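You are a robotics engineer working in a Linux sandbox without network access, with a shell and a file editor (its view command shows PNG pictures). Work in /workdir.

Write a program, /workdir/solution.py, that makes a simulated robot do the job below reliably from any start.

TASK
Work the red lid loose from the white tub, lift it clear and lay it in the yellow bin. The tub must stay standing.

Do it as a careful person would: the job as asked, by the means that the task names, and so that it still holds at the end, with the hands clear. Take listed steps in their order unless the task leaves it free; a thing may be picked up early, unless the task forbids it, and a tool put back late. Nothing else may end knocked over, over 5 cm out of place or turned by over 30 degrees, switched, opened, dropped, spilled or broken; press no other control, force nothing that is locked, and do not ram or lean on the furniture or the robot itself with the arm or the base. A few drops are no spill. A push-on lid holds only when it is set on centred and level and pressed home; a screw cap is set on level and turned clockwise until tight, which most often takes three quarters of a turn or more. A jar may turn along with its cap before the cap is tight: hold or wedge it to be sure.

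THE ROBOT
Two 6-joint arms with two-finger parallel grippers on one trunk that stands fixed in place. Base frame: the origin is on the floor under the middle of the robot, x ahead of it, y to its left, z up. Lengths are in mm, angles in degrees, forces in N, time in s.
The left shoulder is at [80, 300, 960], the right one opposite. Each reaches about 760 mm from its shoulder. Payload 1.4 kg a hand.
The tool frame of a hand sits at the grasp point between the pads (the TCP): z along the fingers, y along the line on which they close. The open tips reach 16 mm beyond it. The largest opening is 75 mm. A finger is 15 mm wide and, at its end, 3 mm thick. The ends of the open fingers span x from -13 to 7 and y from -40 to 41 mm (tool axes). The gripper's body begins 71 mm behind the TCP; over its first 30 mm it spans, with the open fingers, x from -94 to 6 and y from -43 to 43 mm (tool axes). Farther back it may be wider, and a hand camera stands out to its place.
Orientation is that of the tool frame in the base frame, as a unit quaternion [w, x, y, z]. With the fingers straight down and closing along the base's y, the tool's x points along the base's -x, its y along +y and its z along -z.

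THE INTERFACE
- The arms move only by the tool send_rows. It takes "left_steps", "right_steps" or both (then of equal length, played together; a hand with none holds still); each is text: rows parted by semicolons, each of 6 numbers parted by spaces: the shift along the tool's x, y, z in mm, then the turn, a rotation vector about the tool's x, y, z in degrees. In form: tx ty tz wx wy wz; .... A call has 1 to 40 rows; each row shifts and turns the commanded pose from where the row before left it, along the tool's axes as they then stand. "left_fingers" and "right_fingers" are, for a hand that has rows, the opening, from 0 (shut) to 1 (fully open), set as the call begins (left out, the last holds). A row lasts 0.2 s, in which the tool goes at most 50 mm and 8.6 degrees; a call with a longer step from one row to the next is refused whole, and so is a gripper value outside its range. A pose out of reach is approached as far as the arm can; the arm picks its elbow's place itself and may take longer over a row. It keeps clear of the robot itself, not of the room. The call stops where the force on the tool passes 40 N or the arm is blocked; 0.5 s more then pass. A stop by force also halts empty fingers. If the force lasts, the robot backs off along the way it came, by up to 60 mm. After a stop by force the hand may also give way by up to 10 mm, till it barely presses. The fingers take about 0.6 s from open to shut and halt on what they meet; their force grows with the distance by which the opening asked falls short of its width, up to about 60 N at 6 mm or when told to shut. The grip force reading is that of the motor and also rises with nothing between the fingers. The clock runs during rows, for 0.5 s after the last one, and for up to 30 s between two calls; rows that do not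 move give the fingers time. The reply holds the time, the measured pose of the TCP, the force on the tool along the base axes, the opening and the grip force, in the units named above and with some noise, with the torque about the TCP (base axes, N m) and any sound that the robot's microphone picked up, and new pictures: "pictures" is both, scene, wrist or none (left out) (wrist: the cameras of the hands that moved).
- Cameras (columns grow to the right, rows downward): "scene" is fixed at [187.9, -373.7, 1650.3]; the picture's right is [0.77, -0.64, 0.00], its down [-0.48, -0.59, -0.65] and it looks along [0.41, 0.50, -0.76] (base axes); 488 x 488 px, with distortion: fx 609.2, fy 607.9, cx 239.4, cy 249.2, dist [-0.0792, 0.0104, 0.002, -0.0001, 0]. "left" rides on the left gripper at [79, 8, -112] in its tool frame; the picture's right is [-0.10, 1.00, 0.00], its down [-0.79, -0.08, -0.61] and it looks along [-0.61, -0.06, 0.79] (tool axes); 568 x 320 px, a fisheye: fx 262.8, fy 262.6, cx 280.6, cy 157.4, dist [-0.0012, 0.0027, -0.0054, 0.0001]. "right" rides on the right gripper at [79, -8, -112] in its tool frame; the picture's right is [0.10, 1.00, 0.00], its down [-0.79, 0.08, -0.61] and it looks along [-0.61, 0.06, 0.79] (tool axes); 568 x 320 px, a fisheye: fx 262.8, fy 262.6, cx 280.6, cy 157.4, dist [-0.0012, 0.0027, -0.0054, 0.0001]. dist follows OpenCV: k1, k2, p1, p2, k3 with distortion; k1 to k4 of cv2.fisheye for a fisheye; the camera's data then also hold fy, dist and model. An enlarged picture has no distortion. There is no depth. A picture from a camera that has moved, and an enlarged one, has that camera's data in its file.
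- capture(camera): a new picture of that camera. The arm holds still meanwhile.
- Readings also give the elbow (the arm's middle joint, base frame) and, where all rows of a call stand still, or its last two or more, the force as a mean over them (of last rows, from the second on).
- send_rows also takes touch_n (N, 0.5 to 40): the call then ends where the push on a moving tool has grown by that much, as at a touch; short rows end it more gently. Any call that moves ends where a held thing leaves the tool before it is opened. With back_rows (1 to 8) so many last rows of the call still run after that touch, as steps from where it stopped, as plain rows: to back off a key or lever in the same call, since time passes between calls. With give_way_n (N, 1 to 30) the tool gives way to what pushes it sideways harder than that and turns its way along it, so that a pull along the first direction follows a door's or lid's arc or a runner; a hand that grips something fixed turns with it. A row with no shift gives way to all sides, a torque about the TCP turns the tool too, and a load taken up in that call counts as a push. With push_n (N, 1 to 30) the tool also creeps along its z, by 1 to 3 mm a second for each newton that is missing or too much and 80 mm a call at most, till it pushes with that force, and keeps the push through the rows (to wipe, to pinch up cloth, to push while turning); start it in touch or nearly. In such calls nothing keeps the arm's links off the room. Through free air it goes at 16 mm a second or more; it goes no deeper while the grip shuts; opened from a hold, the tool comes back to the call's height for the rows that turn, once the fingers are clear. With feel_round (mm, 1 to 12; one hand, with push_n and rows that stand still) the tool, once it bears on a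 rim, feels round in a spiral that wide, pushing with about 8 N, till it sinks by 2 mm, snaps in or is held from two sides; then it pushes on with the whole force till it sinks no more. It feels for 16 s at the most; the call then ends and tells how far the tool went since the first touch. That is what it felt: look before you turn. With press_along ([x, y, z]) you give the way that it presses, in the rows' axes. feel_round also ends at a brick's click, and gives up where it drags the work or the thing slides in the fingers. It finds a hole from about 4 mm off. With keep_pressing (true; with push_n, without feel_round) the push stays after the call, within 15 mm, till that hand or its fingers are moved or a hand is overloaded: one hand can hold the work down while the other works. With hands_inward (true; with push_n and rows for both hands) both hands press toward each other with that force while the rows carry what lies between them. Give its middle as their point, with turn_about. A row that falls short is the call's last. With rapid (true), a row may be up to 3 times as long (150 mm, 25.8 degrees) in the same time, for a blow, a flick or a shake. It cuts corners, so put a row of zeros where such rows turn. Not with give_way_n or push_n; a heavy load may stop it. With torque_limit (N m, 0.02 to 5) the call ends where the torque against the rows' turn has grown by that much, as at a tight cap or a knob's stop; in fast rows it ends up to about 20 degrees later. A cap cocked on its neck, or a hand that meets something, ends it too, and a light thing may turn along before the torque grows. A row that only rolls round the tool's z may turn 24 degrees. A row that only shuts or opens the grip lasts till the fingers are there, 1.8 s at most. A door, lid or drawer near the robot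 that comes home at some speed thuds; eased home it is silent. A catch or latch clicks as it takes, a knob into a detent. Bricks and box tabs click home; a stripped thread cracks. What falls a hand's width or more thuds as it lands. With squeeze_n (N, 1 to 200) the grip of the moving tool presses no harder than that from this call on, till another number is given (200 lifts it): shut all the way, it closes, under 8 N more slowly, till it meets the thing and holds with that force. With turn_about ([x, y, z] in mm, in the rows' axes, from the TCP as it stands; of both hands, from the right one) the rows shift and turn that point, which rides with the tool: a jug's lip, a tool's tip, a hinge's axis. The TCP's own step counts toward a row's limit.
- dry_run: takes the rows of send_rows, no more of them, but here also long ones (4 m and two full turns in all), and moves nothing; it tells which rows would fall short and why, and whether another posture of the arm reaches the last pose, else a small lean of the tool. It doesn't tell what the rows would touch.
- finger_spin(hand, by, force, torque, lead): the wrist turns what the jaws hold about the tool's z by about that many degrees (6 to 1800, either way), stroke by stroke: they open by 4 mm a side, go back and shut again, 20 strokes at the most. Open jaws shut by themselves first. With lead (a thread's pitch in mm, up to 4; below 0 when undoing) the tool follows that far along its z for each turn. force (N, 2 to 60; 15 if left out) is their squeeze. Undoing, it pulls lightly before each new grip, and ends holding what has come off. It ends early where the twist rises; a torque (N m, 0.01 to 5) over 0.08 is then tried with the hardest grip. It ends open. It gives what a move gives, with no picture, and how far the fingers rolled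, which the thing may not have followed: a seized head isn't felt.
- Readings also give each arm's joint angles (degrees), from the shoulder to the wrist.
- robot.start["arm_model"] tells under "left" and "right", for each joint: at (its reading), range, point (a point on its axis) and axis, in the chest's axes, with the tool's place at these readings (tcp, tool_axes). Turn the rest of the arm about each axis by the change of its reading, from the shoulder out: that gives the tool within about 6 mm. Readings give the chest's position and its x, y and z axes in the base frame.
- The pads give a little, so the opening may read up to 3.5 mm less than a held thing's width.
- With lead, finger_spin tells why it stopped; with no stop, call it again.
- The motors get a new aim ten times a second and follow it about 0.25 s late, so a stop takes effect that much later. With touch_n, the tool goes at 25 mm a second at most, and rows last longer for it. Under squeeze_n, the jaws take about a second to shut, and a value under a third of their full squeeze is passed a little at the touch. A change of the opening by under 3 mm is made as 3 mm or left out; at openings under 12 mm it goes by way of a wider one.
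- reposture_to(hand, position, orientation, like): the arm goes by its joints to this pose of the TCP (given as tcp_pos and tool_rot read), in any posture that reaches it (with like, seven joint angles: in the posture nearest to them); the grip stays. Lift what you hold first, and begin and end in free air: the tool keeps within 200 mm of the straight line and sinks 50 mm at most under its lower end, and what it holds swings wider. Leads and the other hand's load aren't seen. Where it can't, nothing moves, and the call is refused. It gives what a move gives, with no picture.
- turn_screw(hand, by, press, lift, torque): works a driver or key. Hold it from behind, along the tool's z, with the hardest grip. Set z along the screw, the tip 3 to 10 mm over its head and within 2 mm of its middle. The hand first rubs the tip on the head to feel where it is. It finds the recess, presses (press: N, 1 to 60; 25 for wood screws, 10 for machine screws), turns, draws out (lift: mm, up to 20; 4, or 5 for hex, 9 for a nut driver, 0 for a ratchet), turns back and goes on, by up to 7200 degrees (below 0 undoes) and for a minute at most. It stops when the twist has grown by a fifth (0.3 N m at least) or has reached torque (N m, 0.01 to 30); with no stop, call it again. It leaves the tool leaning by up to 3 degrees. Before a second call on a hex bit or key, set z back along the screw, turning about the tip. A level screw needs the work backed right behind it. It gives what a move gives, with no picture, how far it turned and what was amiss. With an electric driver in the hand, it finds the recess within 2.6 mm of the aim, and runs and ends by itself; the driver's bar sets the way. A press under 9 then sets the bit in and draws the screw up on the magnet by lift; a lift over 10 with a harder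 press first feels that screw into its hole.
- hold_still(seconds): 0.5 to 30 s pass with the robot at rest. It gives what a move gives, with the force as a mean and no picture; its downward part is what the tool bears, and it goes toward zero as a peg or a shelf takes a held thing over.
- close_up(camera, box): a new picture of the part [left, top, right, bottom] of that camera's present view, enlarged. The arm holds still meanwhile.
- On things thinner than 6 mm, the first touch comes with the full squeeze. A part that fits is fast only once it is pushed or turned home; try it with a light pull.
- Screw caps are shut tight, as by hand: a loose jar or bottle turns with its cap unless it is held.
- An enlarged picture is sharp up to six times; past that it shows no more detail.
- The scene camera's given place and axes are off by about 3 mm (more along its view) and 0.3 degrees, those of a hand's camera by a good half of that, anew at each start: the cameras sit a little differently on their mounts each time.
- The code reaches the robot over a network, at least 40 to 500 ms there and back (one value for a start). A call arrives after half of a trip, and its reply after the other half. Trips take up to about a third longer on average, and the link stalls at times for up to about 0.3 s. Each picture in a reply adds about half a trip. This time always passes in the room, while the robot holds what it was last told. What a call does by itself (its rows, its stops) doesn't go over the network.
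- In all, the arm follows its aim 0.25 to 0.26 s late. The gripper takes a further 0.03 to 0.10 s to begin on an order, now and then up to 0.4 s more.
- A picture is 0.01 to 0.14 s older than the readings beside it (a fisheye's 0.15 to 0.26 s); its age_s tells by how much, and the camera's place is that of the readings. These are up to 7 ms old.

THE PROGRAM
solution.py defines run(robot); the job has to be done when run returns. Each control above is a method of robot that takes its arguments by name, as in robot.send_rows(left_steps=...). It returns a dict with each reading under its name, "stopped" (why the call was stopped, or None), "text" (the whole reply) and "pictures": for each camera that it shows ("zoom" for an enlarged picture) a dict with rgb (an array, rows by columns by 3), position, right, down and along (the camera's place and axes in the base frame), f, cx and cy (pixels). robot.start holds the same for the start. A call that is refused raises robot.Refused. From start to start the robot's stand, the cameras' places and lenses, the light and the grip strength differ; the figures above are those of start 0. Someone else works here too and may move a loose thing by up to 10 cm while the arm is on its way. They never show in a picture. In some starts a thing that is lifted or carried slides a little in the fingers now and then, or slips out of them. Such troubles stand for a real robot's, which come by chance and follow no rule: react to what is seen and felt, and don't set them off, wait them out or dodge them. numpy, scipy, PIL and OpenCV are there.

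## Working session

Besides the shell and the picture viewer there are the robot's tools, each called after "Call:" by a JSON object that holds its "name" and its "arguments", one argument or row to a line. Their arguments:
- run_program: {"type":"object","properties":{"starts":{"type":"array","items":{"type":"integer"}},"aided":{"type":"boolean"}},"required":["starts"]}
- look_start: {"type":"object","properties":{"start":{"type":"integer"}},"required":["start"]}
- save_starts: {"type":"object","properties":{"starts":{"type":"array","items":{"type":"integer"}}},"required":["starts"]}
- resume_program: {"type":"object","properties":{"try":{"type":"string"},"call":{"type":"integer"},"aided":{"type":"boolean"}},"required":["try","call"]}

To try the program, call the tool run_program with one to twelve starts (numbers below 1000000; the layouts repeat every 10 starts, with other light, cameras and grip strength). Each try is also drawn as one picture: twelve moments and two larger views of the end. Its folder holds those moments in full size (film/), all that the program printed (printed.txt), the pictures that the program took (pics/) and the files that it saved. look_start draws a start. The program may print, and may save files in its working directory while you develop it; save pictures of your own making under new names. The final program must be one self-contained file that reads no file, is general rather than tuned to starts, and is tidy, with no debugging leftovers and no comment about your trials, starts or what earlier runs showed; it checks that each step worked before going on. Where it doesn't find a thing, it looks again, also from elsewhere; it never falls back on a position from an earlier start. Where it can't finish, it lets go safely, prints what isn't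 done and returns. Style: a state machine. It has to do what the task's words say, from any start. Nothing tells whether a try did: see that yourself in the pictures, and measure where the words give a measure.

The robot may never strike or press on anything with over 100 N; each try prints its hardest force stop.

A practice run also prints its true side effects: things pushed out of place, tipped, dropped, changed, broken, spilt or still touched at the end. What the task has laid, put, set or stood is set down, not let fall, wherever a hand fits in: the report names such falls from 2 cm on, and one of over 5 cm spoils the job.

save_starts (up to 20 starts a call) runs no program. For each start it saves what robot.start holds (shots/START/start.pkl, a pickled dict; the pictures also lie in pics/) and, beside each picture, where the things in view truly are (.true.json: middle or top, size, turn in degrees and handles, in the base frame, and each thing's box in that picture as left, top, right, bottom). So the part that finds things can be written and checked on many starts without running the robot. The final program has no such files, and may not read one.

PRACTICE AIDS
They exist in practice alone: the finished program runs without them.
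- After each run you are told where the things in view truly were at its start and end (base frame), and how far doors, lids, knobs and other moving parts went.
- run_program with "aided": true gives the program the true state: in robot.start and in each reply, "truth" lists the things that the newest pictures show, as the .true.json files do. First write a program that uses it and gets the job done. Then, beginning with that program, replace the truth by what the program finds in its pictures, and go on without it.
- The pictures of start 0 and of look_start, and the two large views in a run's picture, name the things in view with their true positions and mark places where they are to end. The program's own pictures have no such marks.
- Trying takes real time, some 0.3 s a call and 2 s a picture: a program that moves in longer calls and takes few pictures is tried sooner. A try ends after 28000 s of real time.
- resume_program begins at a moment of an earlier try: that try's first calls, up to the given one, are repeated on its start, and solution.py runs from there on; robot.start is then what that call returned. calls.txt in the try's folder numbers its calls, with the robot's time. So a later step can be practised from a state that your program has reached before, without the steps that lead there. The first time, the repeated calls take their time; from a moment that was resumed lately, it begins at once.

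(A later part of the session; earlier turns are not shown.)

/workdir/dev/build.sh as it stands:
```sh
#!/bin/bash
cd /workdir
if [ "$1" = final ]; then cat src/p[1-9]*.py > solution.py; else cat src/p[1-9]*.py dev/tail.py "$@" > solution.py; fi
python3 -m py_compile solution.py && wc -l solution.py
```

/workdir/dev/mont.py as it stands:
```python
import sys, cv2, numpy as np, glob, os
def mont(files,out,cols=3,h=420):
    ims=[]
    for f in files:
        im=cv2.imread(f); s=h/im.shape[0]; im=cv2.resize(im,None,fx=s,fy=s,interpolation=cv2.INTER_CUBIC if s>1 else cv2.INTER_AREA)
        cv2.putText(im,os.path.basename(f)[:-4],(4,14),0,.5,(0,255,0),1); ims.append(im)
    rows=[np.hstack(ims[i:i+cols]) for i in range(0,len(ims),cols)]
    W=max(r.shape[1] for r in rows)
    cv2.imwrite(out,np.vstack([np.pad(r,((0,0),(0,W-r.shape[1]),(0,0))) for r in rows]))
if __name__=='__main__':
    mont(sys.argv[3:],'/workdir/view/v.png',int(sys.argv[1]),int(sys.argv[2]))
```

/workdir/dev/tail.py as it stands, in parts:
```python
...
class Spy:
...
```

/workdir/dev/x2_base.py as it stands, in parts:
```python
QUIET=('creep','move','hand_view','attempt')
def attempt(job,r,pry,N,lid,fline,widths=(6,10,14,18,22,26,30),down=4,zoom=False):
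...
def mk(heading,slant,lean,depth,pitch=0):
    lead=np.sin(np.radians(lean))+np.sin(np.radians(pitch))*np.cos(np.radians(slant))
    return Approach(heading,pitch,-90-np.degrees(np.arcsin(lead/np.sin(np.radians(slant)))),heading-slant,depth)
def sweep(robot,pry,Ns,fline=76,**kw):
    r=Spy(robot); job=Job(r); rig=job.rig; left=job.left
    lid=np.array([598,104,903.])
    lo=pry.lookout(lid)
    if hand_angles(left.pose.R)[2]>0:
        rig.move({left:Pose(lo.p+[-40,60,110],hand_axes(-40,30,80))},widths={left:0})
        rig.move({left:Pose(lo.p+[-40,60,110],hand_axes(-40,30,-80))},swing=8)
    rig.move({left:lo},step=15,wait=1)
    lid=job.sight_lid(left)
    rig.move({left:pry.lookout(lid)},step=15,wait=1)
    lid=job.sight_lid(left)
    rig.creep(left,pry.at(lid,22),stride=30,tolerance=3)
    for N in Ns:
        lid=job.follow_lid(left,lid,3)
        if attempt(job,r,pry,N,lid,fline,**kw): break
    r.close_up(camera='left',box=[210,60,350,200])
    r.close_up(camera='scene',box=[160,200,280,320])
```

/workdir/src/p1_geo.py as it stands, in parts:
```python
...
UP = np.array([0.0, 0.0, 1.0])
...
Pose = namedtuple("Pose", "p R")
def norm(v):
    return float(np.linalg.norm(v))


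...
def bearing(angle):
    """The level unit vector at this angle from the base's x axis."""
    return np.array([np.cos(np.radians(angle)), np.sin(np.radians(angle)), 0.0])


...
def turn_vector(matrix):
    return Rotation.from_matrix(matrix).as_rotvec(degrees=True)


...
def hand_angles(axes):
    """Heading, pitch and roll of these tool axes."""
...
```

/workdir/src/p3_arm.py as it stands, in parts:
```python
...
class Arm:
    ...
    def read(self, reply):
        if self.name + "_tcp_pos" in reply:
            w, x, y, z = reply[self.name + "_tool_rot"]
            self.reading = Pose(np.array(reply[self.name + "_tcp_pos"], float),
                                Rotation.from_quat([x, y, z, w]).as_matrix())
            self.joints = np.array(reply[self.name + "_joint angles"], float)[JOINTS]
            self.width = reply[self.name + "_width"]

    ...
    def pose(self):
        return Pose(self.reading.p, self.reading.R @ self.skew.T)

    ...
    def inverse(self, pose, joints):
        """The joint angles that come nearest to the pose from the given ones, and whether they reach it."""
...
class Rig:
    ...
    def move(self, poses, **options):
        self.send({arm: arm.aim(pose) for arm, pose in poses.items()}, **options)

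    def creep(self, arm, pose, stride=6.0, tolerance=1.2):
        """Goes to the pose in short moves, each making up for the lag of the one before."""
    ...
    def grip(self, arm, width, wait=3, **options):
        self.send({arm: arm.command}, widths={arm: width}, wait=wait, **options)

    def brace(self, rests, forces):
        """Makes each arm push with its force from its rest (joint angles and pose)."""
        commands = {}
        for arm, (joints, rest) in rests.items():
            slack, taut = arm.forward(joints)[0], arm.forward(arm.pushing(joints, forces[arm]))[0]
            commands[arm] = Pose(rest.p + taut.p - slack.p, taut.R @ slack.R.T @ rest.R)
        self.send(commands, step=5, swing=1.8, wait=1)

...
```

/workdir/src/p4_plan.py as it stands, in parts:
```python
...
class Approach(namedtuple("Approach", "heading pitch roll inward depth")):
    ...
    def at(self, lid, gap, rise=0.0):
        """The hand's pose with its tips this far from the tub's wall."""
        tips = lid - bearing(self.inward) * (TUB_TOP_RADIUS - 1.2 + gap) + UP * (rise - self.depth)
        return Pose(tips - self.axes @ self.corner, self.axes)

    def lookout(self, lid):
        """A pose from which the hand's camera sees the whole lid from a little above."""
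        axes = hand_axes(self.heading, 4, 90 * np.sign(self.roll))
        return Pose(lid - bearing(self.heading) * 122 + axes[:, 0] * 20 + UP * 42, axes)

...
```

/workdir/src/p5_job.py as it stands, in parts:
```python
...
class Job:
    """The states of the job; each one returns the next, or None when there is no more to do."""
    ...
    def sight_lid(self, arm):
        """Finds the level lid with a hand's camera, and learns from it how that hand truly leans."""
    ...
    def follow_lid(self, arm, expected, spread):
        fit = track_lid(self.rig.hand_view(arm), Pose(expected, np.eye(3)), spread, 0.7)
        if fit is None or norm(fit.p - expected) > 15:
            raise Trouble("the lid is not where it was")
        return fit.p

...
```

Call:
{"name": "resume_program", "arguments": {
  "try": "013_start0",
  "call": 25,
  "aided": true
}}

```text
start 0: the program ran to its end; ended at 110 s after 57 calls; force stops 0; side effects: stock tub is still touched; stock tub/cap is still touched; picture: runs/015_start0/film.png
truly, at the start (base frame, mm): stock tub middle [600.0, 100.0, 850.0], turned 90.0 degrees; dispatch bin middle [640.0, -170.0, 840.0], turned 90.0 degrees; stock tub lid middle [600.0, 100.0, 898.0], turned 90.0 degrees; cut lining piece middle [659.0, 411.0, 800.0], its own corners [[805.0, 264.0, 800.0], [786.0, 564.0, 800.0], [523.0, 554.0, 800.0], [541.0, 254.0, 800.0]], 100% lying open; top thread cupboard drawer middle [621.0, 350.0, 630.0], slid to 0.0 (shut 0.0, open 308.0); impulse sealer cord middle [698.0, -552.0, 895.0]
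truly, at the end (base frame, mm): stock tub middle [601.0, 102.0, 850.0], turned 91.0 degrees; stock tub lid middle [602.0, 103.0, 899.0], turned 90.0 degrees; dispatch bin middle [640.0, -170.0, 840.0], turned 90.0 degrees; cut lining piece middle [659.0, 411.0, 800.0], its own corners [[805.0, 264.0, 800.0], [786.0, 564.0, 800.0], [523.0, 554.0, 800.0], [541.0, 254.0, 800.0]], 100% lying open; top thread cupboard drawer middle [621.0, 350.0, 630.0], slid to 0.0 (shut 0.0, open 308.0)
truly, parts that move: top thread cupboard drawer slides from 0 (shut) to 308 (open) mm: 0 at the start, 0 to 0 on the way, 0 at the end
a[ -46.3   -0.2 -110.7] e[30.8 43.4  4.2] F[ 0.9 10.8  1. ] w5.8 g0
      T  tub [601 103 850] t0 y90 lid [601 103 898] t0 y90
[37] 83s grip<attempt l p[585.4 180.9 886.6] a[ -46.2   -0.5 -110.7] e[31.1 43.4  5.1] F[ 1.3 10.8  0.8] w9.3 g0
[38] 85s grip<attempt l p[585.3 180.9 885.9] a[ -46.2   -0.3 -110.8] e[31.  43.4  4.4] F[0.6 9.9 0.4] w12.9 g0
[39] 86s grip<attempt l p[585.  180.5 884.3] a[ -46.3   -0.  -111.1] e[30.7 43.   2.8] F[0.4 9.7 0.9] w16.5 g0
      T  tub [601 102 850] t0 y90 lid [601 102 898] t0 y90
[40] 87s grip<attempt l p[584.8 180.5 882.8] a[ -46.5    0.2 -111.1] e[30.5 43.   1.3] F[0.  9.1 1. ] w20.2 g0
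      T  tub [602 102 850] t0 y90 lid [602 102 898] t0 y90
RESULT [ -45.     0.  -111.1  -95.    14. ] N 11 popped False w 20.2
[43] capture {'camera': 'left'} hand_view<follow_lid
         track_lid [588.5 107.6 901.6] rot[ 0.3 -0.7  0. ] cost 4.2 mis 0.20 seen 0.50
REST [586.5 185.9 885. ] [ -44.8   -0.1 -111.1] goal [586.7 186.  885.5]
[49] 100s brace<attempt l p[584.8 183.4 884.4] a[ -45.5    0.  -111.2] e[10.6 17.1  0.5] F[-0.6  4.   1.3] w0.0 g41
[49] 100s brace<attempt r p[575.1  25.8 904.1] a[ 50.7  -1.6 -86.8] e[ 11.8 -16.9  10.6] F[-0.8 -3.3  1.4] w9.9 g60
      T  tub [601 103 850] t0 y90 lid [601 103 898] t0 y90
[50] 103s brace<attempt l p[583.1 179.2 884.3] a[ -46.2   -0.1 -111.1] e[40.8 54.3  2.9] F[-0.4 11.9  1.6] w0.0 g41
[50] 103s brace<attempt r p[572.2  29.7 903.2] a[ 51.4  -1.5 -86.5] e[ 46.  -55.1  34.8] F[ -2.1 -13.6   5.5] w9.9 g60
      T  tub [601 104 850] t0 y90 lid [601 104 898] t0 y90
[51] 104s grip<attempt l p[583.3 179.4 886.3] a[ -46.4   -0.4 -110.8] e[41.  54.5  4.9] F[-0.9 12.8  2.7] w5.7 g0
      T  lid [601 103 898] t0 y90
[52] 106s grip<attempt l p[583.3 179.6 887.2] a[ -46.4   -0.6 -110.5] e[41.  54.7  5.8] F[ 0.3 12.8  0.4] w9.2 g0
      T  tub [601 103 850] t0 y90
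[53] 107s grip<attempt l p[583.  179.3 885.5] a[ -46.4   -0.4 -110.8] e[40.7 54.4  4.1] F[ 1.8 12.4  1.3] w12.6 g0
[54] 108s grip<attempt l p[582.5 179.2 884.4] a[ -46.5   -0.4 -111. ] e[40.2 54.3  3. ] F[-0.4 12.7  2.3] w16.2 g0
[55] 109s grip<attempt l p[581.9 178.7 884.5] a[ -46.8   -0.3 -110.9] e[39.6 53.8  3.1] F[-0.4 13.   1.6] w20.7 g0
     | heard: pop
      T  tub [601 102 850] t0 y91 lid [602 103 899] t1 y90
RESULT [ -45.     0.  -111.1  -95.    14. ] N 14 popped True w 20.7
[56] close_up {'camera': 'left', 'box': [210, 60, 350, 200]} sweep<_run_code
[57] close_up {'camera': 'scene', 'box': [160, 200, 280, 320]} sweep<_run_code
```

```bash
cd /workdir; grep -v "r p\[" runs/015_start0/printed.txt | cut -c1-150 | head -50; python3 dev/mont.py 2 500 runs/015_start0/pics/*zoom.png
```

```text
      T  tub [600 104 851] t1 y90 lid [601 103 898] t1 y90 bin [ 640 -170  840] t0 y90
[2] capture {'camera': 'left'} hand_view<sight_lid
         find_lid [593.1 100.7 903.1] rot[-1.9  2.3  0. ] cost 3.5 mis 0.20 seen 0.98
[4] capture {'camera': 'left'} hand_view<sight_lid
         find_lid [593.9 102.4 905. ] rot[0. 0. 0.] cost 3.4 mis 0.18 seen 0.98
[10] capture {'camera': 'left'} hand_view<follow_lid
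         track_lid [595.  106.8 901.6] rot[ 0.3 -0.4  0. ] cost 6.3 mis 0.22 seen 0.44
REST [593.3 185.6 884.4] [ -44.8    0.  -111.1] goal [593.1 185.1 885.4]
[15] 53s brace<attempt l p[593.1 184.  885. ] a[ -45.2   -0.2 -111. ] e[6.7 9.9 1.2] F[-3.1  2.5  1.9] w0.0 g46
      T  tub [600 104 851] t0 y90 lid [600 104 898] t0 y90
[16] 55s brace<attempt l p[592.  181.6 882.9] a[ -45.7    0.  -111.1] e[22.9 33.1  0.6] F[-2.1  7.3  2.6] w0.0 g45
      T  tub [600 104 850] t0 y90
[17] 57s grip<attempt l p[592.6 182.1 882.8] a[ -45.4   -0.1 -111. ] e[23.5 33.6  0.5] F[-1.   7.   1.4] w5.8 g0
[18] 58s grip<attempt l p[592.8 182.3 882.6] a[ -45.3   -0.  -111. ] e[23.7 33.8  0.3] F[1.3 7.3 0.6] w9.4 g0
[19] 59s grip<attempt l p[592.9 182.6 882.6] a[ -45.3   -0.  -111. ] e[23.8 34.1  0.3] F[1.9 7.1 1.1] w12.4 g0
[20] 60s grip<attempt l p[592.8 183.1 882.7] a[ -45.3    0.1 -111. ] e[23.7 34.6  0.4] F[1.4 8.1 0.7] w17.2 g0
[21] 62s grip<attempt l p[593.1 183.3 882.3] a[ -45.2    0.  -110.6] e[24.  34.8  0. ] F[ 2.6  7.1 -0.5] w21.1 g0
RESULT [ -45.     0.  -111.1  -95.    14. ] N 8 popped False w 21.1
[24] capture {'camera': 'left'} hand_view<follow_lid
         track_lid [590.  108.2 901.6] rot[ 0.3 -0.6  0. ] cost 5.9 mis 0.18 seen 0.49
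REST [588.2 186.4 884.4] [ -45.1    0.1 -111.2] goal [588.1 186.5 885.4]
[34] 78s brace<attempt l p[586.6 184.1 883.7] a[ -45.9    0.1 -111.2] e[ 7.9 13.1  0.2] F[-3.4  2.7  1.9] w0.0 g43
      T  tub [600 103 850] t0 y90 lid [601 104 898] t0 y90
[35] 81s brace<attempt l p[584.9 180.7 883.7] a[ -46.3    0.2 -111.1] e[30.6 43.2  2.2] F[ 0.9 10.1  1.2] w0.0 g43
      T  tub [600 104 850] t0 y90
[36] 82s grip<attempt l p[585.1 180.9 885.7] a[ -46.3   -0.2 -110.7] e[30.8 43.4  4.2] F[ 0.9 10.8  1. ] w5.8 g0
      T  tub [601 103 850] t0 y90 lid [601 103 898] t0 y90
[37] 83s grip<attempt l p[585.4 180.9 886.6] a[ -46.2   -0.5 -110.7] e[31.1 43.4  5.1] F[ 1.3 10.8  0.8] w9.3 g0
[38] 85s grip<attempt l p[585.3 180.9 885.9] a[ -46.2   -0.3 -110.8] e[31.  43.4  4.4] F[0.6 9.9 0.4] w12.9 g0
[39] 86s grip<attempt l p[585.  180.5 884.3] a[ -46.3   -0.  -111.1] e[30.7 43.   2.8] F[0.4 9.7 0.9] w16.5 g0
      T  tub [601 102 850] t0 y90 lid [601 102 898] t0 y90
[40] 87s grip<attempt l p[584.8 180.5 882.8] a[ -46.5    0.2 -111.1] e[30.5 43.   1.3] F[0.  9.1 1. ] w20.2 g0
      T  tub [602 102 850] t0 y90 lid [602 102 898] t0 y90
RESULT [ -45.     0.  -111.1  -95.    14. ] N 11 popped False w 20.2
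[43] capture {'camera': 'left'} hand_view<follow_lid
         track_lid [588.5 107.6 901.6] rot[ 0.3 -0.7  0. ] cost 4.2 mis 0.20 seen 0.50
REST [586.5 185.9 885. ] [ -44.8   -0.1 -111.1] goal [586.7 186.  885.5]
[49] 100s brace<attempt l p[584.8 183.4 884.4] a[ -45.5    0.  -111.2] e[10.6 17.1  0.5] F[-0.6  4.   1.3] w0.0 g41
      T  tub [601 103 850] t0 y90 lid [601 103 898] t0 y90
[50] 103s brace<attempt l p[583.1 179.2 884.3] a[ -46.2   -0.1 -111.1] e[40.8 54.3  2.9] F[-0.4 11.9  1.6] w0.0 g41
      T  tub [601 104 850] t0 y90 lid [601 104 898] t0 y90
[51] 104s grip<attempt l p[583.3 179.4 886.3] a[ -46.4   -0.4 -110.8] e[41.  54.5  4.9] F[-0.9 12.8  2.7] w5.7 g0
      T  lid [601 103 898] t0 y90
[52] 106s grip<attempt l p[583.3 179.6 887.2] a[ -46.4   -0.6 -110.5] e[41.  54.7  5.8] F[ 0.3 12.8  0.4] w9.2 g0
      T  tub [601 103 850] t0 y90
[53] 107s grip<attempt l p[583.  179.3 885.5] a[ -46.4   -0.4 -110.8] e[40.7 54.4  4.1] F[ 1.8 12.4  1.3] w12.6 g0
[54] 108s grip<attempt l p[582.5 179.2 884.4] a[ -46.5   -0.4 -111. ] e[40.2 54.3  3. ] F[-0.4 12.7  2.3] w16.2 g0
[55] 109s grip<attempt l p[581.9 178.7 884.5] a[ -46.8   -0.3 -110.9] e[39.6 53.8  3.1] F[-0.4 13.   1.6] w20.7 g0
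     | heard: pop
      T  tub [601 102 850] t0 y91 lid [602 103 899] t1 y90
```

View /workdir/view/v.png

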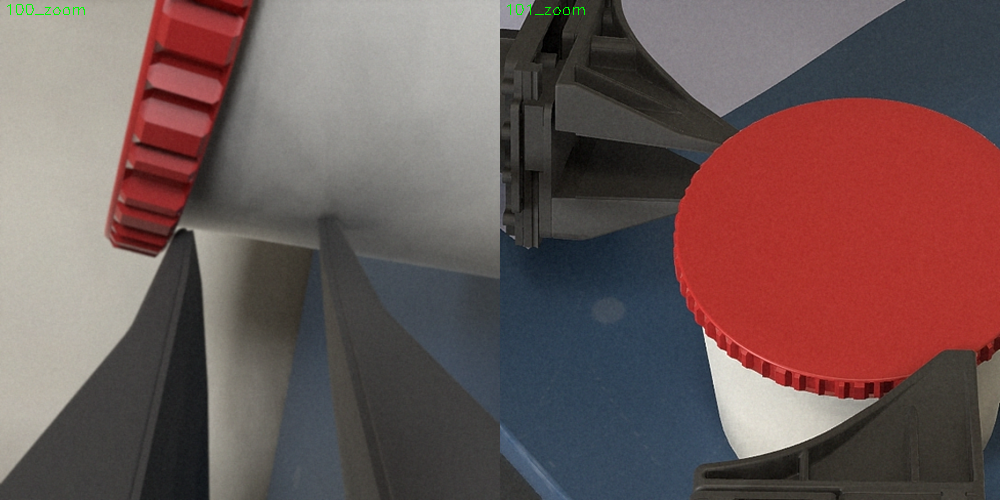

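```bash
cd /workdir; python3 - <<'EOF'
s=open('dev/x2_base.py').read()
s=s.replace("""    for N in Ns:
        lid=job.follow_lid(left,lid,3)
""","""    lid=job.follow_lid(left,lid,3)
    for N in Ns:
""")
s=s.replace("""    r.close_up(camera='scene',box=[160,200,280,320])
""","")
s=s.replace("QUIET=('creep','move','hand_view','attempt')","QUIET=('creep','move','hand_view','attempt','brace')")
open('dev/x2_base.py','w').write(s)
EOF
cat > dev/x2.py <<'EOF'
def run(robot):
    sweep(robot,mk(-45,50,16,14),(9,11,13,15),fline=80,widths=(7,25))
EOF
dev/build.sh dev/x2_base.py dev/x2.py
```

```text
827 solution.py
```

Call:
{"name": "resume_program", "arguments": {
  "try": "013_start0",
  "call": 25,
  "aided": true
}}

```text
start 0: the program ran to its end; ended at 128 s after 63 calls; force stops 0; side effects: stock tub is still touched; stock tub/cap is still touched; picture: runs/016_start0/film.png
truly, at the start (base frame, mm): stock tub middle [600.0, 100.0, 850.0], turned 90.0 degrees; dispatch bin middle [640.0, -170.0, 840.0], turned 90.0 degrees; stock tub lid middle [600.0, 100.0, 898.0], turned 90.0 degrees; cut lining piece middle [659.0, 411.0, 800.0], its own corners [[805.0, 264.0, 800.0], [786.0, 564.0, 800.0], [523.0, 554.0, 800.0], [541.0, 254.0, 800.0]], 100% lying open; top thread cupboard drawer middle [621.0, 350.0, 630.0], slid to 0.0 (shut 0.0, open 308.0); impulse sealer cord middle [698.0, -552.0, 895.0]
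truly, at the end (base frame, mm): stock tub middle [599.0, 103.0, 850.0], turned 91.0 degrees; stock tub lid middle [599.0, 103.0, 898.0], turned 91.0 degrees; dispatch bin middle [640.0, -170.0, 840.0], turned 90.0 degrees; cut lining piece middle [659.0, 411.0, 800.0], its own corners [[805.0, 264.0, 800.0], [786.0, 564.0, 800.0], [523.0, 554.0, 800.0], [541.0, 254.0, 800.0]], 100% lying open; top thread cupboard drawer middle [621.0, 350.0, 630.0], slid to 0.0 (shut 0.0, open 308.0)
truly, parts that move: top thread cupboard drawer slides from 0 (shut) to 308 (open) mm: 0 at the start, 0 to 0 on the way, 0 at the end
      T  tub [600 104 851] t1 y90 lid [601 103 898] t1 y90 bin [ 640 -170  840] t0 y90
[2] capture {'camera': 'left'} hand_view<sight_lid
         find_lid [593.  101.1 903.1] rot[-1.9  2.3  0. ] cost 3.6 mis 0.19 seen 0.98
[4] capture {'camera': 'left'} hand_view<sight_lid
         find_lid [593.4 102.7 905.2] rot[-0.   0.1  0. ] cost 3.0 mis 0.18 seen 0.98
[9] capture {'camera': 'left'} hand_view<follow_lid
         track_lid [594.3 106.7 901.4] rot[ 0.3 -0.3  0. ] cost 6.4 mis 0.20 seen 0.46
REST [592.5 185.5 883.7] [ -44.9    0.1 -111.6] goal [592.4 185.  885.3]
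[22] 62s grip<attempt l p[592.5 181.8 882.2] a[ -45.7    0.2 -112. ] e[27.4 37.5  0.8] F[-0.9  8.1  2.7] w5.8 g0
      T  tub [600 104 850] t0 y90 lid [600 104 898] t0 y90
[23] 64s grip<attempt l p[593.7 183.9 881.6] a[ -45.3    0.3 -112. ] e[28.6 39.6  0.2] F[0.7 8.3 2.6] w24.6 g0
RESULT [ -45.     0.  -111.1  -95.    14. ] N 9 popped False w 24.6
REST [592.6 185.2 885.6] [ -44.6    0.  -111.2] goal [592.4 185.  885.3]
[34] 81s grip<attempt l p[591.3 180.6 883.9] a[ -45.6    0.1 -111.6] e[32.8 45.3  1.1] F[0.  9.5 1.6] w5.8 g0
[35] 82s grip<attempt l p[591.8 182.7 883.4] a[ -45.3    0.2 -111.5] e[33.3 47.4  0.6] F[0.2 9.4 1.4] w24.6 g0
RESULT [ -45.     0.  -111.1  -95.    14. ] N 11 popped False w 24.6
REST [592.7 185.2 886.1] [ -44.7   -0.2 -110.8] goal [592.4 185.  885.3]
[48] 102s grip<attempt l p[590.2 180.  883.1] a[ -45.7   -0.2 -111.1] e[38.4 52.9  0.4] F[ 1.9 12.3 -0.8] w5.8 g0
[49] 103s grip<attempt l p[591.3 181.7 882.9] a[ -45.4   -0.1 -110.8] e[39.5 54.6  0.2] F[ 0.8 11.8  0.9] w24.4 g0
RESULT [ -45.     0.  -111.1  -95.    14. ] N 13 popped False w 24.4
REST [592.3 185.  884.6] [ -44.9    0.1 -111.2] goal [592.4 185.  885.3]
[59] 121s grip<attempt l p[591.  178.9 881. ] a[ -45.8    0.4 -112. ] e[46.6 59.8  0.1] F[ 1.4 12.6  0.5] w5.7 g0
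      T  tub [599 104 850] t0 y91 lid [599 104 898] t0 y91
[60] 122s grip<attempt l p[591.  180.6 879.3] a[ -45.6    0.6 -110.9] e[46.6 61.5 -1.6] F[ 2.5 13.6 -0.6] w24.4 g0
RESULT [ -45.     0.  -111.1  -95.    14. ] N 15 popped False w 24.4
[63] close_up {'camera': 'left', 'box': [210, 60, 350, 200]} sweep<_run_code
      T  tub [599 103 850] t0 y91 lid [599 103 898] t0 y91
```

```bash
cd /workdir; cat > dev/x2.py <<'EOF'
def run(robot):
    sweep(robot,mk(-42,53,23,13),(9,11,13,15),fline=80,widths=(5,9,13,17,21,25))
EOF
dev/build.sh dev/x2_base.py dev/x2.py
```

```text
827 solution.py
```

Call:
{"name": "resume_program", "arguments": {
  "try": "013_start0",
  "call": 25,
  "aided": true
}}

```text
start 0: the program ran to its end; ended at 148 s after 75 calls; force stops 0; side effects: stock tub is still touched; stock tub/cap is still touched; picture: runs/017_start0/film.png
truly, at the start (base frame, mm): stock tub middle [600.0, 100.0, 850.0], turned 90.0 degrees; dispatch bin middle [640.0, -170.0, 840.0], turned 90.0 degrees; stock tub lid middle [600.0, 100.0, 898.0], turned 90.0 degrees; cut lining piece middle [659.0, 411.0, 800.0], its own corners [[805.0, 264.0, 800.0], [786.0, 564.0, 800.0], [523.0, 554.0, 800.0], [541.0, 254.0, 800.0]], 100% lying open; top thread cupboard drawer middle [621.0, 350.0, 630.0], slid to 0.0 (shut 0.0, open 308.0); impulse sealer cord middle [698.0, -552.0, 895.0]
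truly, at the end (base frame, mm): stock tub middle [600.0, 102.0, 850.0], turned 91.0 degrees; stock tub lid middle [600.0, 102.0, 898.0], turned 91.0 degrees; dispatch bin middle [640.0, -170.0, 840.0], turned 90.0 degrees; cut lining piece middle [659.0, 411.0, 800.0], its own corners [[805.0, 264.0, 800.0], [786.0, 564.0, 800.0], [523.0, 554.0, 800.0], [541.0, 254.0, 800.0]], 100% lying open; top thread cupboard drawer middle [621.0, 350.0, 630.0], slid to 0.0 (shut 0.0, open 308.0)
truly, parts that move: top thread cupboard drawer slides from 0 (shut) to 308 (open) mm: 0 at the start, 0 to 0 on the way, 0 at the end
   2.1 -117.1] e[34.1 48.   2.3] F[-0.5 10.   2.9] w12.4 g0
[38] 88s grip<attempt l p[591.7 181.4 887.2] a[ -42.6    2.1 -117.1] e[34.5 48.5  2.4] F[1.6 9.9 1.3] w17.2 g0
[39] 90s grip<attempt l p[592.4 181.8 887.9] a[ -42.4    1.9 -116.9] e[35.2 48.9  3.1] F[ 2.2 11.   1.7] w20.8 g0
[40] 91s grip<attempt l p[592.6 182.2 888.2] a[ -42.4    1.8 -116.5] e[35.4 49.3  3.4] F[ 1.6 10.3  0.8] w24.4 g0
RESULT [ -42.     0.  -119.3  -95.    13. ] N 11 popped False w 24.4
REST [592.9 184.1 885.8] [ -42.2    2.4 -117.1] goal [592.2 184.4 886.2]
[49] 107s grip<attempt l p[591.2 179.1 887.6] a[ -43.5    1.8 -116.7] e[40.2 55.1  4. ] F[ 0.8 12.   1.9] w5.5 g0
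      T  tub [600 103 850] t0 y90 lid [600 103 898] t0 y90
[50] 108s grip<attempt l p[591.5 179.5 888. ] a[ -43.5    1.8 -116.7] e[40.5 55.5  4.4] F[ 0.6 12.2  1.7] w8.8 g0
[51] 110s grip<attempt l p[591.7 179.8 886.9] a[ -43.5    2.  -116.7] e[40.7 55.8  3.3] F[ 0.6 11.3  1.8] w12.3 g0
      T  tub [600 103 850] t0 y91 lid [600 103 898] t0 y91
[52] 111s grip<attempt l p[592.2 180.1 886.7] a[ -43.2    1.9 -116.7] e[41.2 56.1  3.1] F[ 2.4 11.4  0.8] w16.9 g0
[53] 112s grip<attempt l p[592.5 180.6 886.9] a[ -43.     2.  -116.7] e[41.5 56.6  3.3] F[ 1.9 12.6  1.3] w20.6 g0
      T  tub [601 103 850] t0 y91 lid [601 103 898] t0 y91
[54] 114s grip<attempt l p[592.8 181.  887.3] a[ -43.     1.9 -116.5] e[41.8 57.   3.7] F[-0.3 11.6  1.9] w24.1 g0
RESULT [ -42.     0.  -119.3  -95.    13. ] N 13 popped False w 24.1
REST [593.3 184.1 888.6] [ -42.2    2.1 -116.7] goal [592.2 184.4 886.2]
[67] 136s grip<attempt l p[591.  178.2 887.9] a[ -43.5    2.1 -116.8] e[46.8 62.3  1.8] F[ 2.3 13.7  0.3] w5.5 g0
      T  tub [600 103 850] t0 y91 lid [600 103 898] t0 y91
[68] 137s grip<attempt l p[591.2 178.7 888.3] a[ -43.3    2.  -116.8] e[47.  62.8  2.2] F[ 0.9 13.8  0.5] w8.8 g0
[69] 138s grip<attempt l p[591.  179.  887.5] a[ -43.2    2.1 -116.8] e[46.8 63.1  1.4] F[ 0.6 13.7  1.6] w12.2 g0
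[70] 140s grip<attempt l p[591.5 179.3 887.1] a[ -43.2    2.1 -116.8] e[47.3 63.4  1. ] F[ 0.2 13.7  1.9] w16.8 g0
[71] 141s grip<attempt l p[591.7 179.7 887.6] a[ -43.     2.  -116.4] e[47.5 63.8  1.5] F[ 3.5 13.5 -0.2] w20.2 g0
[72] 142s grip<attempt l p[592.6 180.5 888.3] a[ -42.8    1.9 -116.3] e[48.4 64.6  2.2] F[ 1.3 13.2  2.1] w24.9 g0
RESULT [ -42.     0.  -119.3  -95.    13. ] N 15 popped False w 24.9
[75] close_up {'camera': 'left', 'box': [210, 60, 350, 200]} sweep<_run_code
      T  tub [600 102 850] t0 y91 lid [600 102 898] t0 y91
```

```bash
cd /workdir; cat >> dev/x2_base.py <<'EOF'
def setup(robot,pry):
    r=Spy(robot); job=Job(r); rig=job.rig; left=job.left
    lid=np.array([595,104,903.])
    rig.move({left:pry.lookout(lid)},step=15,wait=1)
    lid=job.sight_lid(left)
    rig.creep(left,pry.at(lid,22),stride=30,tolerance=3)
    lid=job.follow_lid(left,lid,3)
    rig.creep(left,pry.at(lid,6),stride=12,tolerance=2)
    rig.creep(left,pry.at(lid,0))
    print('REST',left.pose.p,hand_angles(left.pose.R),'goal',pry.at(lid,0).p)
    return r,job,lid
EOF
cat > dev/x2.py <<'EOF'
QUIET=('creep','move','hand_view','attempt')
def run(robot):
    r,job,lid=setup(robot,mk(-65,38,10,18))
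    rig,left,right=job.rig,job.left,job.right
    rests={arm:(arm.joints,arm.reading) for arm in rig.arms}
    a=bearing(76)
    for N in (5,14,20,23,26,29,32,35):
        rig.brace(rests,{left:-a*N+UP*.12*N,right:a*N-UP*.15*N})
        for arm in rig.arms:
            print('   N',N,arm.name,'dq',arm.inverse(arm.command,arm.joints)[0]-arm.joints,'lag',norm(arm.command.p-arm.reading.p),norm(turn_vector(arm.command.R@arm.reading.R.T)))
EOF
dev/build.sh dev/x2_base.py dev/x2.py
```

```text
846 solution.py
```

Call:
{"name": "resume_program", "arguments": {
  "try": "013_start0",
  "call": 25,
  "aided": true
}}

```text
start 0: the program crashed; ended at 64 s after 20 calls; force stops 0; side effects: stock tub is still touched; stock tub/cap is still touched; picture: runs/018_start0/film.png
truly, at the start (base frame, mm): stock tub middle [600.0, 100.0, 850.0], turned 90.0 degrees; dispatch bin middle [640.0, -170.0, 840.0], turned 90.0 degrees; stock tub lid middle [600.0, 100.0, 898.0], turned 90.0 degrees; cut lining piece middle [659.0, 411.0, 800.0], its own corners [[805.0, 264.0, 800.0], [786.0, 564.0, 800.0], [523.0, 554.0, 800.0], [541.0, 254.0, 800.0]], 100% lying open; top thread cupboard drawer middle [621.0, 350.0, 630.0], slid to 0.0 (shut 0.0, open 308.0); impulse sealer cord middle [698.0, -552.0, 895.0]
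truly, at the end (base frame, mm): stock tub middle [602.0, 102.0, 852.0], turned 89.0 degrees; stock tub lid middle [602.0, 102.0, 900.0], turned 89.0 degrees; dispatch bin middle [640.0, -170.0, 840.0], turned 90.0 degrees; cut lining piece middle [659.0, 411.0, 800.0], its own corners [[805.0, 264.0, 800.0], [786.0, 564.0, 800.0], [523.0, 554.0, 800.0], [541.0, 254.0, 800.0]], 100% lying open; top thread cupboard drawer middle [621.0, 350.0, 630.0], slid to 0.0 (shut 0.0, open 308.0)
truly, parts that move: top thread cupboard drawer slides from 0 (shut) to 308 (open) mm: 0 at the start, 0 to 0 on the way, 0 at the end
 51.6  -1.8 -86.1] e[ 60.6 -75.   20.3] F[ -5.8 -18.7   4.4] w9.9 g60
      T  tub [600 104 850] t0 y90 lid [600 104 898] t0 y90
   N 20 left dq [ 7.3 -1.3  0.9  0.2 -8.3 -1.6] lag 80.4942988908531 15.751059788938866
   N 20 right dq [  5.5   0.7  -1.2   4.7 -12.6   1.3] lag 98.53514485649548 18.945554368197783
[18] 60s brace<_run_code l p[597.2 176.6 880.7] a[ -67.3   -0.3 -106.5] e[53.6 74.3 -5.6] F[ 2.7 20.3 -2.5] w0.0 g46
[18] 60s brace<_run_code r p[570.5  32.6 904.7] a[ 51.9  -1.9 -86. ] e[ 71.5 -85.1  23.3] F[ -4.7 -21.8   5.3] w9.9 g60
      T  tub [600 104 851] t0 y90
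   N 23 left dq [ 8.4 -1.2  0.9 -0.8 -9.5 -1.3] lag 91.7793286339771 18.03341680701477
   N 23 right dq [  6.5   0.7  -1.4   5.5 -14.6   1.3] lag 113.55624852385706 21.76393412274894
[19] 62s brace<_run_code l p[595.8 175.4 880. ] a[ -67.5   -0.6 -106.6] e[60.8 82.4 -6.8] F[ 3.8 22.3 -3.1] w0.0 g46
[19] 62s brace<_run_code r p[569.8  33.9 904.8] a[ 52.2  -1.8 -86. ] e[ 82.6 -94.2  26.2] F[ -6.4 -22.4   4.8] w9.9 g60
      T  tub [600 104 850] t0 y90
   N 26 left dq [  9.4  -1.7   1.1   0.4 -10.7  -2.6] lag 102.61463172211423 20.41072636585729
   N 26 right dq [  7.3   0.8  -1.6   6.3 -16.3   1.5] lag 127.97403817001823 24.495671269675526
[20] 64s brace<_run_code l p[605.8 181.9 876.5] a[ -64.1   -0.4 -107.9] e[ 79.5  97.8 -10.8] F[ 3.4  2.3 -1.6] w0.0 g46
[20] 64s brace<_run_code r p[574.4  25.1 906.2] a[ 48.6  -2.3 -86.4] e[  99.4 -112.8   30.4] F[-3.7 -3.3  1.9] w9.9 g59
     STOP stopped in row 4 (left hand): the arm was blocked (hand on something outside); the commanded pose is now the measured one
      T  tub [602 103 852] t0 y88 lid [602 102 900] t0 y88
Traceback (most recent call last):
  File "solution.py", line 844, in run
    rig.brace(rests,{left:-a*N+UP*.12*N,right:a*N-UP*.15*N})
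    ~~~~~~~~~^^^^^^^^^^^^^^^^^^^^^^^^^^^^^^^^^^^^^^^^^^^^^^^
  File "solution.py", line 415, in brace
    self.send(commands, step=5, swing=1.8, wait=1)
    ~~~~~~~~~^^^^^^^^^^^^^^^^^^^^^^^^^^^^^^^^^^^^^
  File "solution.py", line 391, in send
    raise Trouble(f"a move ended early ({reply['stopped'] or 'out of reach'})")
<run_path>.Trouble: a move ended early (stopped in row 4 (left hand): the arm was blocked (hand on something outside); the commanded pose is now the measured one)
```

```bash
cd /workdir; cat $(ls -d runs/* | tail -1)/printed.txt | cut -c1-170 | grep -v "^  File\|^    [a-z~^]"
```

```text
      T  tub [600 104 851] t1 y90 lid [601 103 898] t1 y90 bin [ 640 -170  840] t0 y90
[2] capture {'camera': 'left'} hand_view<sight_lid
         find_lid [590.7 102.9 901. ] rot[-0.7  2.8  0. ] cost 5.5 mis 0.21 seen 0.99
[7] capture {'camera': 'left'} hand_view<follow_lid
         track_lid [589.2 106.4 900.8] rot[ 0.1 -0.6  0. ] cost 9.9 mis 0.32 seen 0.49
REST [602.3 185.9 881.1] [ -65.1    0.  -106.7] goal [601.9 185.  881.1]
[15] 53s brace<_run_code l p[600.9 183.6 880.2] a[ -65.6    0.2 -106.9] e[10.1 17.6 -2.2] F[-3.7  4.2  2.2] w0.0 g45
[15] 53s brace<_run_code r p[574.5  26.3 904.7] a[ 50.5  -1.7 -86. ] e[ 13.  -20.    5.3] F[-0.6 -4.4  1.1] w9.9 g60
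      T  lid [601 104 898] t1 y90
   N 5 left dq [ 1.8 -0.1 -0.  -0.5 -2.1 -0.1] lag 20.46252033703861 3.977021267891018
   N 5 right dq [ 1.3  0.2 -0.3  1.1 -3.2  0.4] lag 24.389893997505794 4.672918374788581
[16] 56s brace<_run_code l p[599.1 179.8 880. ] a[ -66.5   -0.3 -106.8] e[31.  47.3 -4.6] F[ 0.5 11.6 -0.2] w0.0 g47
[16] 56s brace<_run_code r p[572.7  29.3 904.8] a[ 51.2  -1.8 -86. ] e[ 40.5 -54.6  14.5] F[ -5.3 -12.7   3.4] w9.9 g60
   N 14 left dq [ 5.1 -0.8  0.6 -0.3 -5.7 -1.1] lag 56.687987907012776 10.91239696069357
   N 14 right dq [ 3.9  0.5 -0.8  3.3 -8.8  0.9] lag 69.5013735766617 13.214479002299585
[17] 59s brace<_run_code l p[598.  177.8 880. ] a[ -66.9   -0.5 -106.4] e[46.1 65.8 -5.8] F[ 5.1 16.5 -2.9] w0.0 g46
[17] 59s brace<_run_code r p[571.1  31.9 904.6] a[ 51.6  -1.8 -86.1] e[ 60.6 -75.   20.3] F[ -5.8 -18.7   4.4] w9.9 g60
      T  tub [600 104 850] t0 y90 lid [600 104 898] t0 y90
   N 20 left dq [ 7.3 -1.3  0.9  0.2 -8.3 -1.6] lag 80.4942988908531 15.751059788938866
   N 20 right dq [  5.5   0.7  -1.2   4.7 -12.6   1.3] lag 98.53514485649548 18.945554368197783
[18] 60s brace<_run_code l p[597.2 176.6 880.7] a[ -67.3   -0.3 -106.5] e[53.6 74.3 -5.6] F[ 2.7 20.3 -2.5] w0.0 g46
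[18] 60s brace<_run_code r p[570.5  32.6 904.7] a[ 51.9  -1.9 -86. ] e[ 71.5 -85.1  23.3] F[ -4.7 -21.8   5.3] w9.9 g60
      T  tub [600 104 851] t0 y90
   N 23 left dq [ 8.4 -1.2  0.9 -0.8 -9.5 -1.3] lag 91.7793286339771 18.03341680701477
   N 23 right dq [  6.5   0.7  -1.4   5.5 -14.6   1.3] lag 113.55624852385706 21.76393412274894
[19] 62s brace<_run_code l p[595.8 175.4 880. ] a[ -67.5   -0.6 -106.6] e[60.8 82.4 -6.8] F[ 3.8 22.3 -3.1] w0.0 g46
[19] 62s brace<_run_code r p[569.8  33.9 904.8] a[ 52.2  -1.8 -86. ] e[ 82.6 -94.2  26.2] F[ -6.4 -22.4   4.8] w9.9 g60
      T  tub [600 104 850] t0 y90
   N 26 left dq [  9.4  -1.7   1.1   0.4 -10.7  -2.6] lag 102.61463172211423 20.41072636585729
   N 26 right dq [  7.3   0.8  -1.6   6.3 -16.3   1.5] lag 127.97403817001823 24.495671269675526
[20] 64s brace<_run_code l p[605.8 181.9 876.5] a[ -64.1   -0.4 -107.9] e[ 79.5  97.8 -10.8] F[ 3.4  2.3 -1.6] w0.0 g46
[20] 64s brace<_run_code r p[574.4  25.1 906.2] a[ 48.6  -2.3 -86.4] e[  99.4 -112.8   30.4] F[-3.7 -3.3  1.9] w9.9 g59
     STOP stopped in row 4 (left hand): the arm was blocked (hand on something outside); the commanded pose is now the measured one
      T  tub [602 103 852] t0 y88 lid [602 102 900] t0 y88
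Traceback (most recent call last):
<run_path>.Trouble: a move ended early (stopped in row 4 (left hand): the arm was blocked (hand on something outside); the commanded pose is now the measured one)
```

```bash
cd /workdir; cat >> dev/x2_base.py <<'EOF'
def at_rest(robot):
    r=Spy(robot); job=Job(r); rig=job.rig
    job.left.command=Pose(job.left.reading.p-LEAD[0],job.left.reading.R); job.right.command=Pose(job.right.reading.p-LEAD[1],job.right.reading.R)
    return r,job,rig,job.left,job.right,{arm:(arm.joints,arm.reading) for arm in rig.arms}
LEAD=(np.zeros(3),np.zeros(3))
EOF
cat > dev/x2.py <<'EOF'
QUIET=('creep','move','hand_view','attempt')
def run(robot):
    r,job,rig,left,right,rests=at_rest(robot)
    a=bearing(76); N=11
    rig.brace(rests,{left:-a*4,right:a*4})
    rig.brace(rests,{left:-a*N+UP*.12*N,right:a*N-UP*.15*N})
    for w in (8,14,18,22,26):
        rig.grip(left,w,wait=1)
        if rig.popped: return
    r.close_up(camera='left',box=[210,60,350,200])
    for U in (3,5,7,9):
        rig.brace(rests,{left:-a*N+UP*U,right:a*N-UP*U})
        r.close_up(camera='left',box=[210,60,350,200])
        if rig.popped: return
        w+=3
        rig.grip(left,w,wait=1)
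        if rig.popped: return
EOF
dev/build.sh dev/x2_base.py dev/x2.py; sed -n 36,41p runs/018_start0/calls.txt
```

```text
858 solution.py
36 47.8 s send_rows
37 49.1 s send_rows
38 50.0 s send_rows
39 51.0 s send_rows
40 53.2 s send_rows
41 56.2 s send_rows
```

Call:
{"name": "resume_program", "arguments": {
  "try": "018_start0",
  "call": 39,
  "aided": true
}}

```text
start 0: the program ran to its end; ended at 61 s after 6 calls; force stops 0; side effects: stock tub is still touched; stock tub/cap is still touched; picture: runs/019_start0/film.png
truly, at the start (base frame, mm): stock tub middle [600.0, 100.0, 850.0], turned 90.0 degrees; dispatch bin middle [640.0, -170.0, 840.0], turned 90.0 degrees; stock tub lid middle [600.0, 100.0, 898.0], turned 90.0 degrees; cut lining piece middle [659.0, 411.0, 800.0], its own corners [[805.0, 264.0, 800.0], [786.0, 564.0, 800.0], [523.0, 554.0, 800.0], [541.0, 254.0, 800.0]], 100% lying open; top thread cupboard drawer middle [621.0, 350.0, 630.0], slid to 0.0 (shut 0.0, open 308.0); impulse sealer cord middle [698.0, -552.0, 895.0]
truly, at the end (base frame, mm): stock tub middle [599.0, 102.0, 852.0], turned 91.0 degrees; stock tub lid middle [601.0, 103.0, 902.0], turned 90.0 degrees; dispatch bin middle [640.0, -170.0, 840.0], turned 90.0 degrees; cut lining piece middle [659.0, 411.0, 800.0], its own corners [[805.0, 264.0, 800.0], [786.0, 564.0, 800.0], [523.0, 554.0, 800.0], [541.0, 254.0, 800.0]], 100% lying open; top thread cupboard drawer middle [621.0, 350.0, 630.0], slid to 0.0 (shut 0.0, open 308.0)
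truly, parts that move: top thread cupboard drawer slides from 0 (shut) to 308 (open) mm: 0 at the start, 0 to 0 on the way, 0 at the end
      T  tub [600 104 851] t1 y90 lid [601 104 899] t1 y90 bin [ 640 -170  840] t0 y90
[1] 53s brace<_run_code l p[601.  183.7 880.6] a[ -65.5    0.6 -109.8] e[ 8.5 14.1  0.9] F[ 2.4  4.3 -2.3] w0.0 g46
[1] 53s brace<_run_code r p[574.9  26.  905.2] a[ 50.3  -1.7 -86.2] e[  9.7 -16.3  -3. ] F[-1.9 -4.8  1.4] w9.9 g60
      T  tub [601 104 851] t0 y90 lid [601 104 898] t0 y90
[2] 56s brace<_run_code l p[599.9 180.7 881.1] a[ -65.7    0.6 -109.7] e[24.2 37.6 -2.7] F[ 4.2 10.4 -4.5] w0.0 g46
[2] 56s brace<_run_code r p[573.3  28.2 904.5] a[ 50.9  -1.7 -86. ] e[ 30.8 -43.6  11.2] F[-3.6 -9.6  3.9] w9.9 g60
      T  tub [601 104 851] t1 y90 lid [601 104 898] t1 y90
[3] 57s grip<_run_code l p[600.7 181.  885.1] a[ -65.7    0.4 -108.9] e[25.  37.9  1.3] F[ 5.3 10.5 -3.1] w7.9 g0
      T  tub [601 103 852] t0 y90 lid [601 103 900] t0 y90
[4] 59s grip<_run_code l p[601.  181.2 885.4] a[ -65.8    0.5 -108.8] e[25.3 38.1  1.6] F[ 2.9  9.9 -3. ] w13.7 g0
      T  tub [600 103 851] t1 y90 lid [601 103 898] t1 y90
[5] 60s grip<_run_code l p[600.9 181.3 885.2] a[ -65.7    0.6 -109.2] e[25.2 38.2  1.4] F[ 4.4 10.1 -3.1] w17.2 g0
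      T  tub [601 103 852] t0 y90 lid [601 103 900] t0 y90
[6] 61s grip<_run_code l p[599.5 181.1 885.4] a[ -66.1    0.4 -109.3] e[23.8 38.   1.6] F[-0.5 10.2 -0.6] w22.3 g1
     | heard: pop
      T  tub [599 102 852] t2 y91 lid [601 103 902] t0 y90
```

```bash
cd /workdir; d=$(ls -d runs/* | tail -1); cat $d/printed.txt | cut -c1-170 | grep -v "^  File\|^    [a-z~^]"; python3 dev/mont.py 3 350 $d/pics/*zoom.png
```

```text
      T  tub [600 104 851] t1 y90 lid [601 104 899] t1 y90 bin [ 640 -170  840] t0 y90
[1] 53s brace<_run_code l p[601.  183.7 880.6] a[ -65.5    0.6 -109.8] e[ 8.5 14.1  0.9] F[ 2.4  4.3 -2.3] w0.0 g46
[1] 53s brace<_run_code r p[574.9  26.  905.2] a[ 50.3  -1.7 -86.2] e[  9.7 -16.3  -3. ] F[-1.9 -4.8  1.4] w9.9 g60
      T  tub [601 104 851] t0 y90 lid [601 104 898] t0 y90
[2] 56s brace<_run_code l p[599.9 180.7 881.1] a[ -65.7    0.6 -109.7] e[24.2 37.6 -2.7] F[ 4.2 10.4 -4.5] w0.0 g46
[2] 56s brace<_run_code r p[573.3  28.2 904.5] a[ 50.9  -1.7 -86. ] e[ 30.8 -43.6  11.2] F[-3.6 -9.6  3.9] w9.9 g60
      T  tub [601 104 851] t1 y90 lid [601 104 898] t1 y90
[3] 57s grip<_run_code l p[600.7 181.  885.1] a[ -65.7    0.4 -108.9] e[25.  37.9  1.3] F[ 5.3 10.5 -3.1] w7.9 g0
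      T  tub [601 103 852] t0 y90 lid [601 103 900] t0 y90
[4] 59s grip<_run_code l p[601.  181.2 885.4] a[ -65.8    0.5 -108.8] e[25.3 38.1  1.6] F[ 2.9  9.9 -3. ] w13.7 g0
      T  tub [600 103 851] t1 y90 lid [601 103 898] t1 y90
[5] 60s grip<_run_code l p[600.9 181.3 885.2] a[ -65.7    0.6 -109.2] e[25.2 38.2  1.4] F[ 4.4 10.1 -3.1] w17.2 g0
      T  tub [601 103 852] t0 y90 lid [601 103 900] t0 y90
[6] 61s grip<_run_code l p[599.5 181.1 885.4] a[ -66.1    0.4 -109.3] e[23.8 38.   1.6] F[-0.5 10.2 -0.6] w22.3 g1
     | heard: pop
      T  tub [599 102 852] t2 y91 lid [601 103 902] t0 y90[ WARN:0@0.007] global loadsave.cpp:275 findDecoder imread_('runs/019_start0/pics/*zoom.png'): can't open/read file: check file path/integrity
Traceback (most recent call last):
  File "/workdir/dev/mont.py", line 11, in <module>
    mont(sys.argv[3:],'/workdir/view/v.png',int(sys.argv[1]),int(sys.argv[2]))
    ~~~~^^^^^^^^^^^^^^^^^^^^^^^^^^^^^^^^^^^^^^^^^^^^^^^^^^^^^^^^^^^^^^^^^^^^^^
  File "/workdir/dev/mont.py", line 5, in mont
    im=cv2.imread(f); s=h/im.shape[0]; im=cv2.resize(im,None,fx=s,fy=s,interpolation=cv2.INTER_CUBIC if s>1 else cv2.INTER_AREA)
                          ^^^^^^^^
AttributeError: 'NoneType' object has no attribute 'shape'
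```

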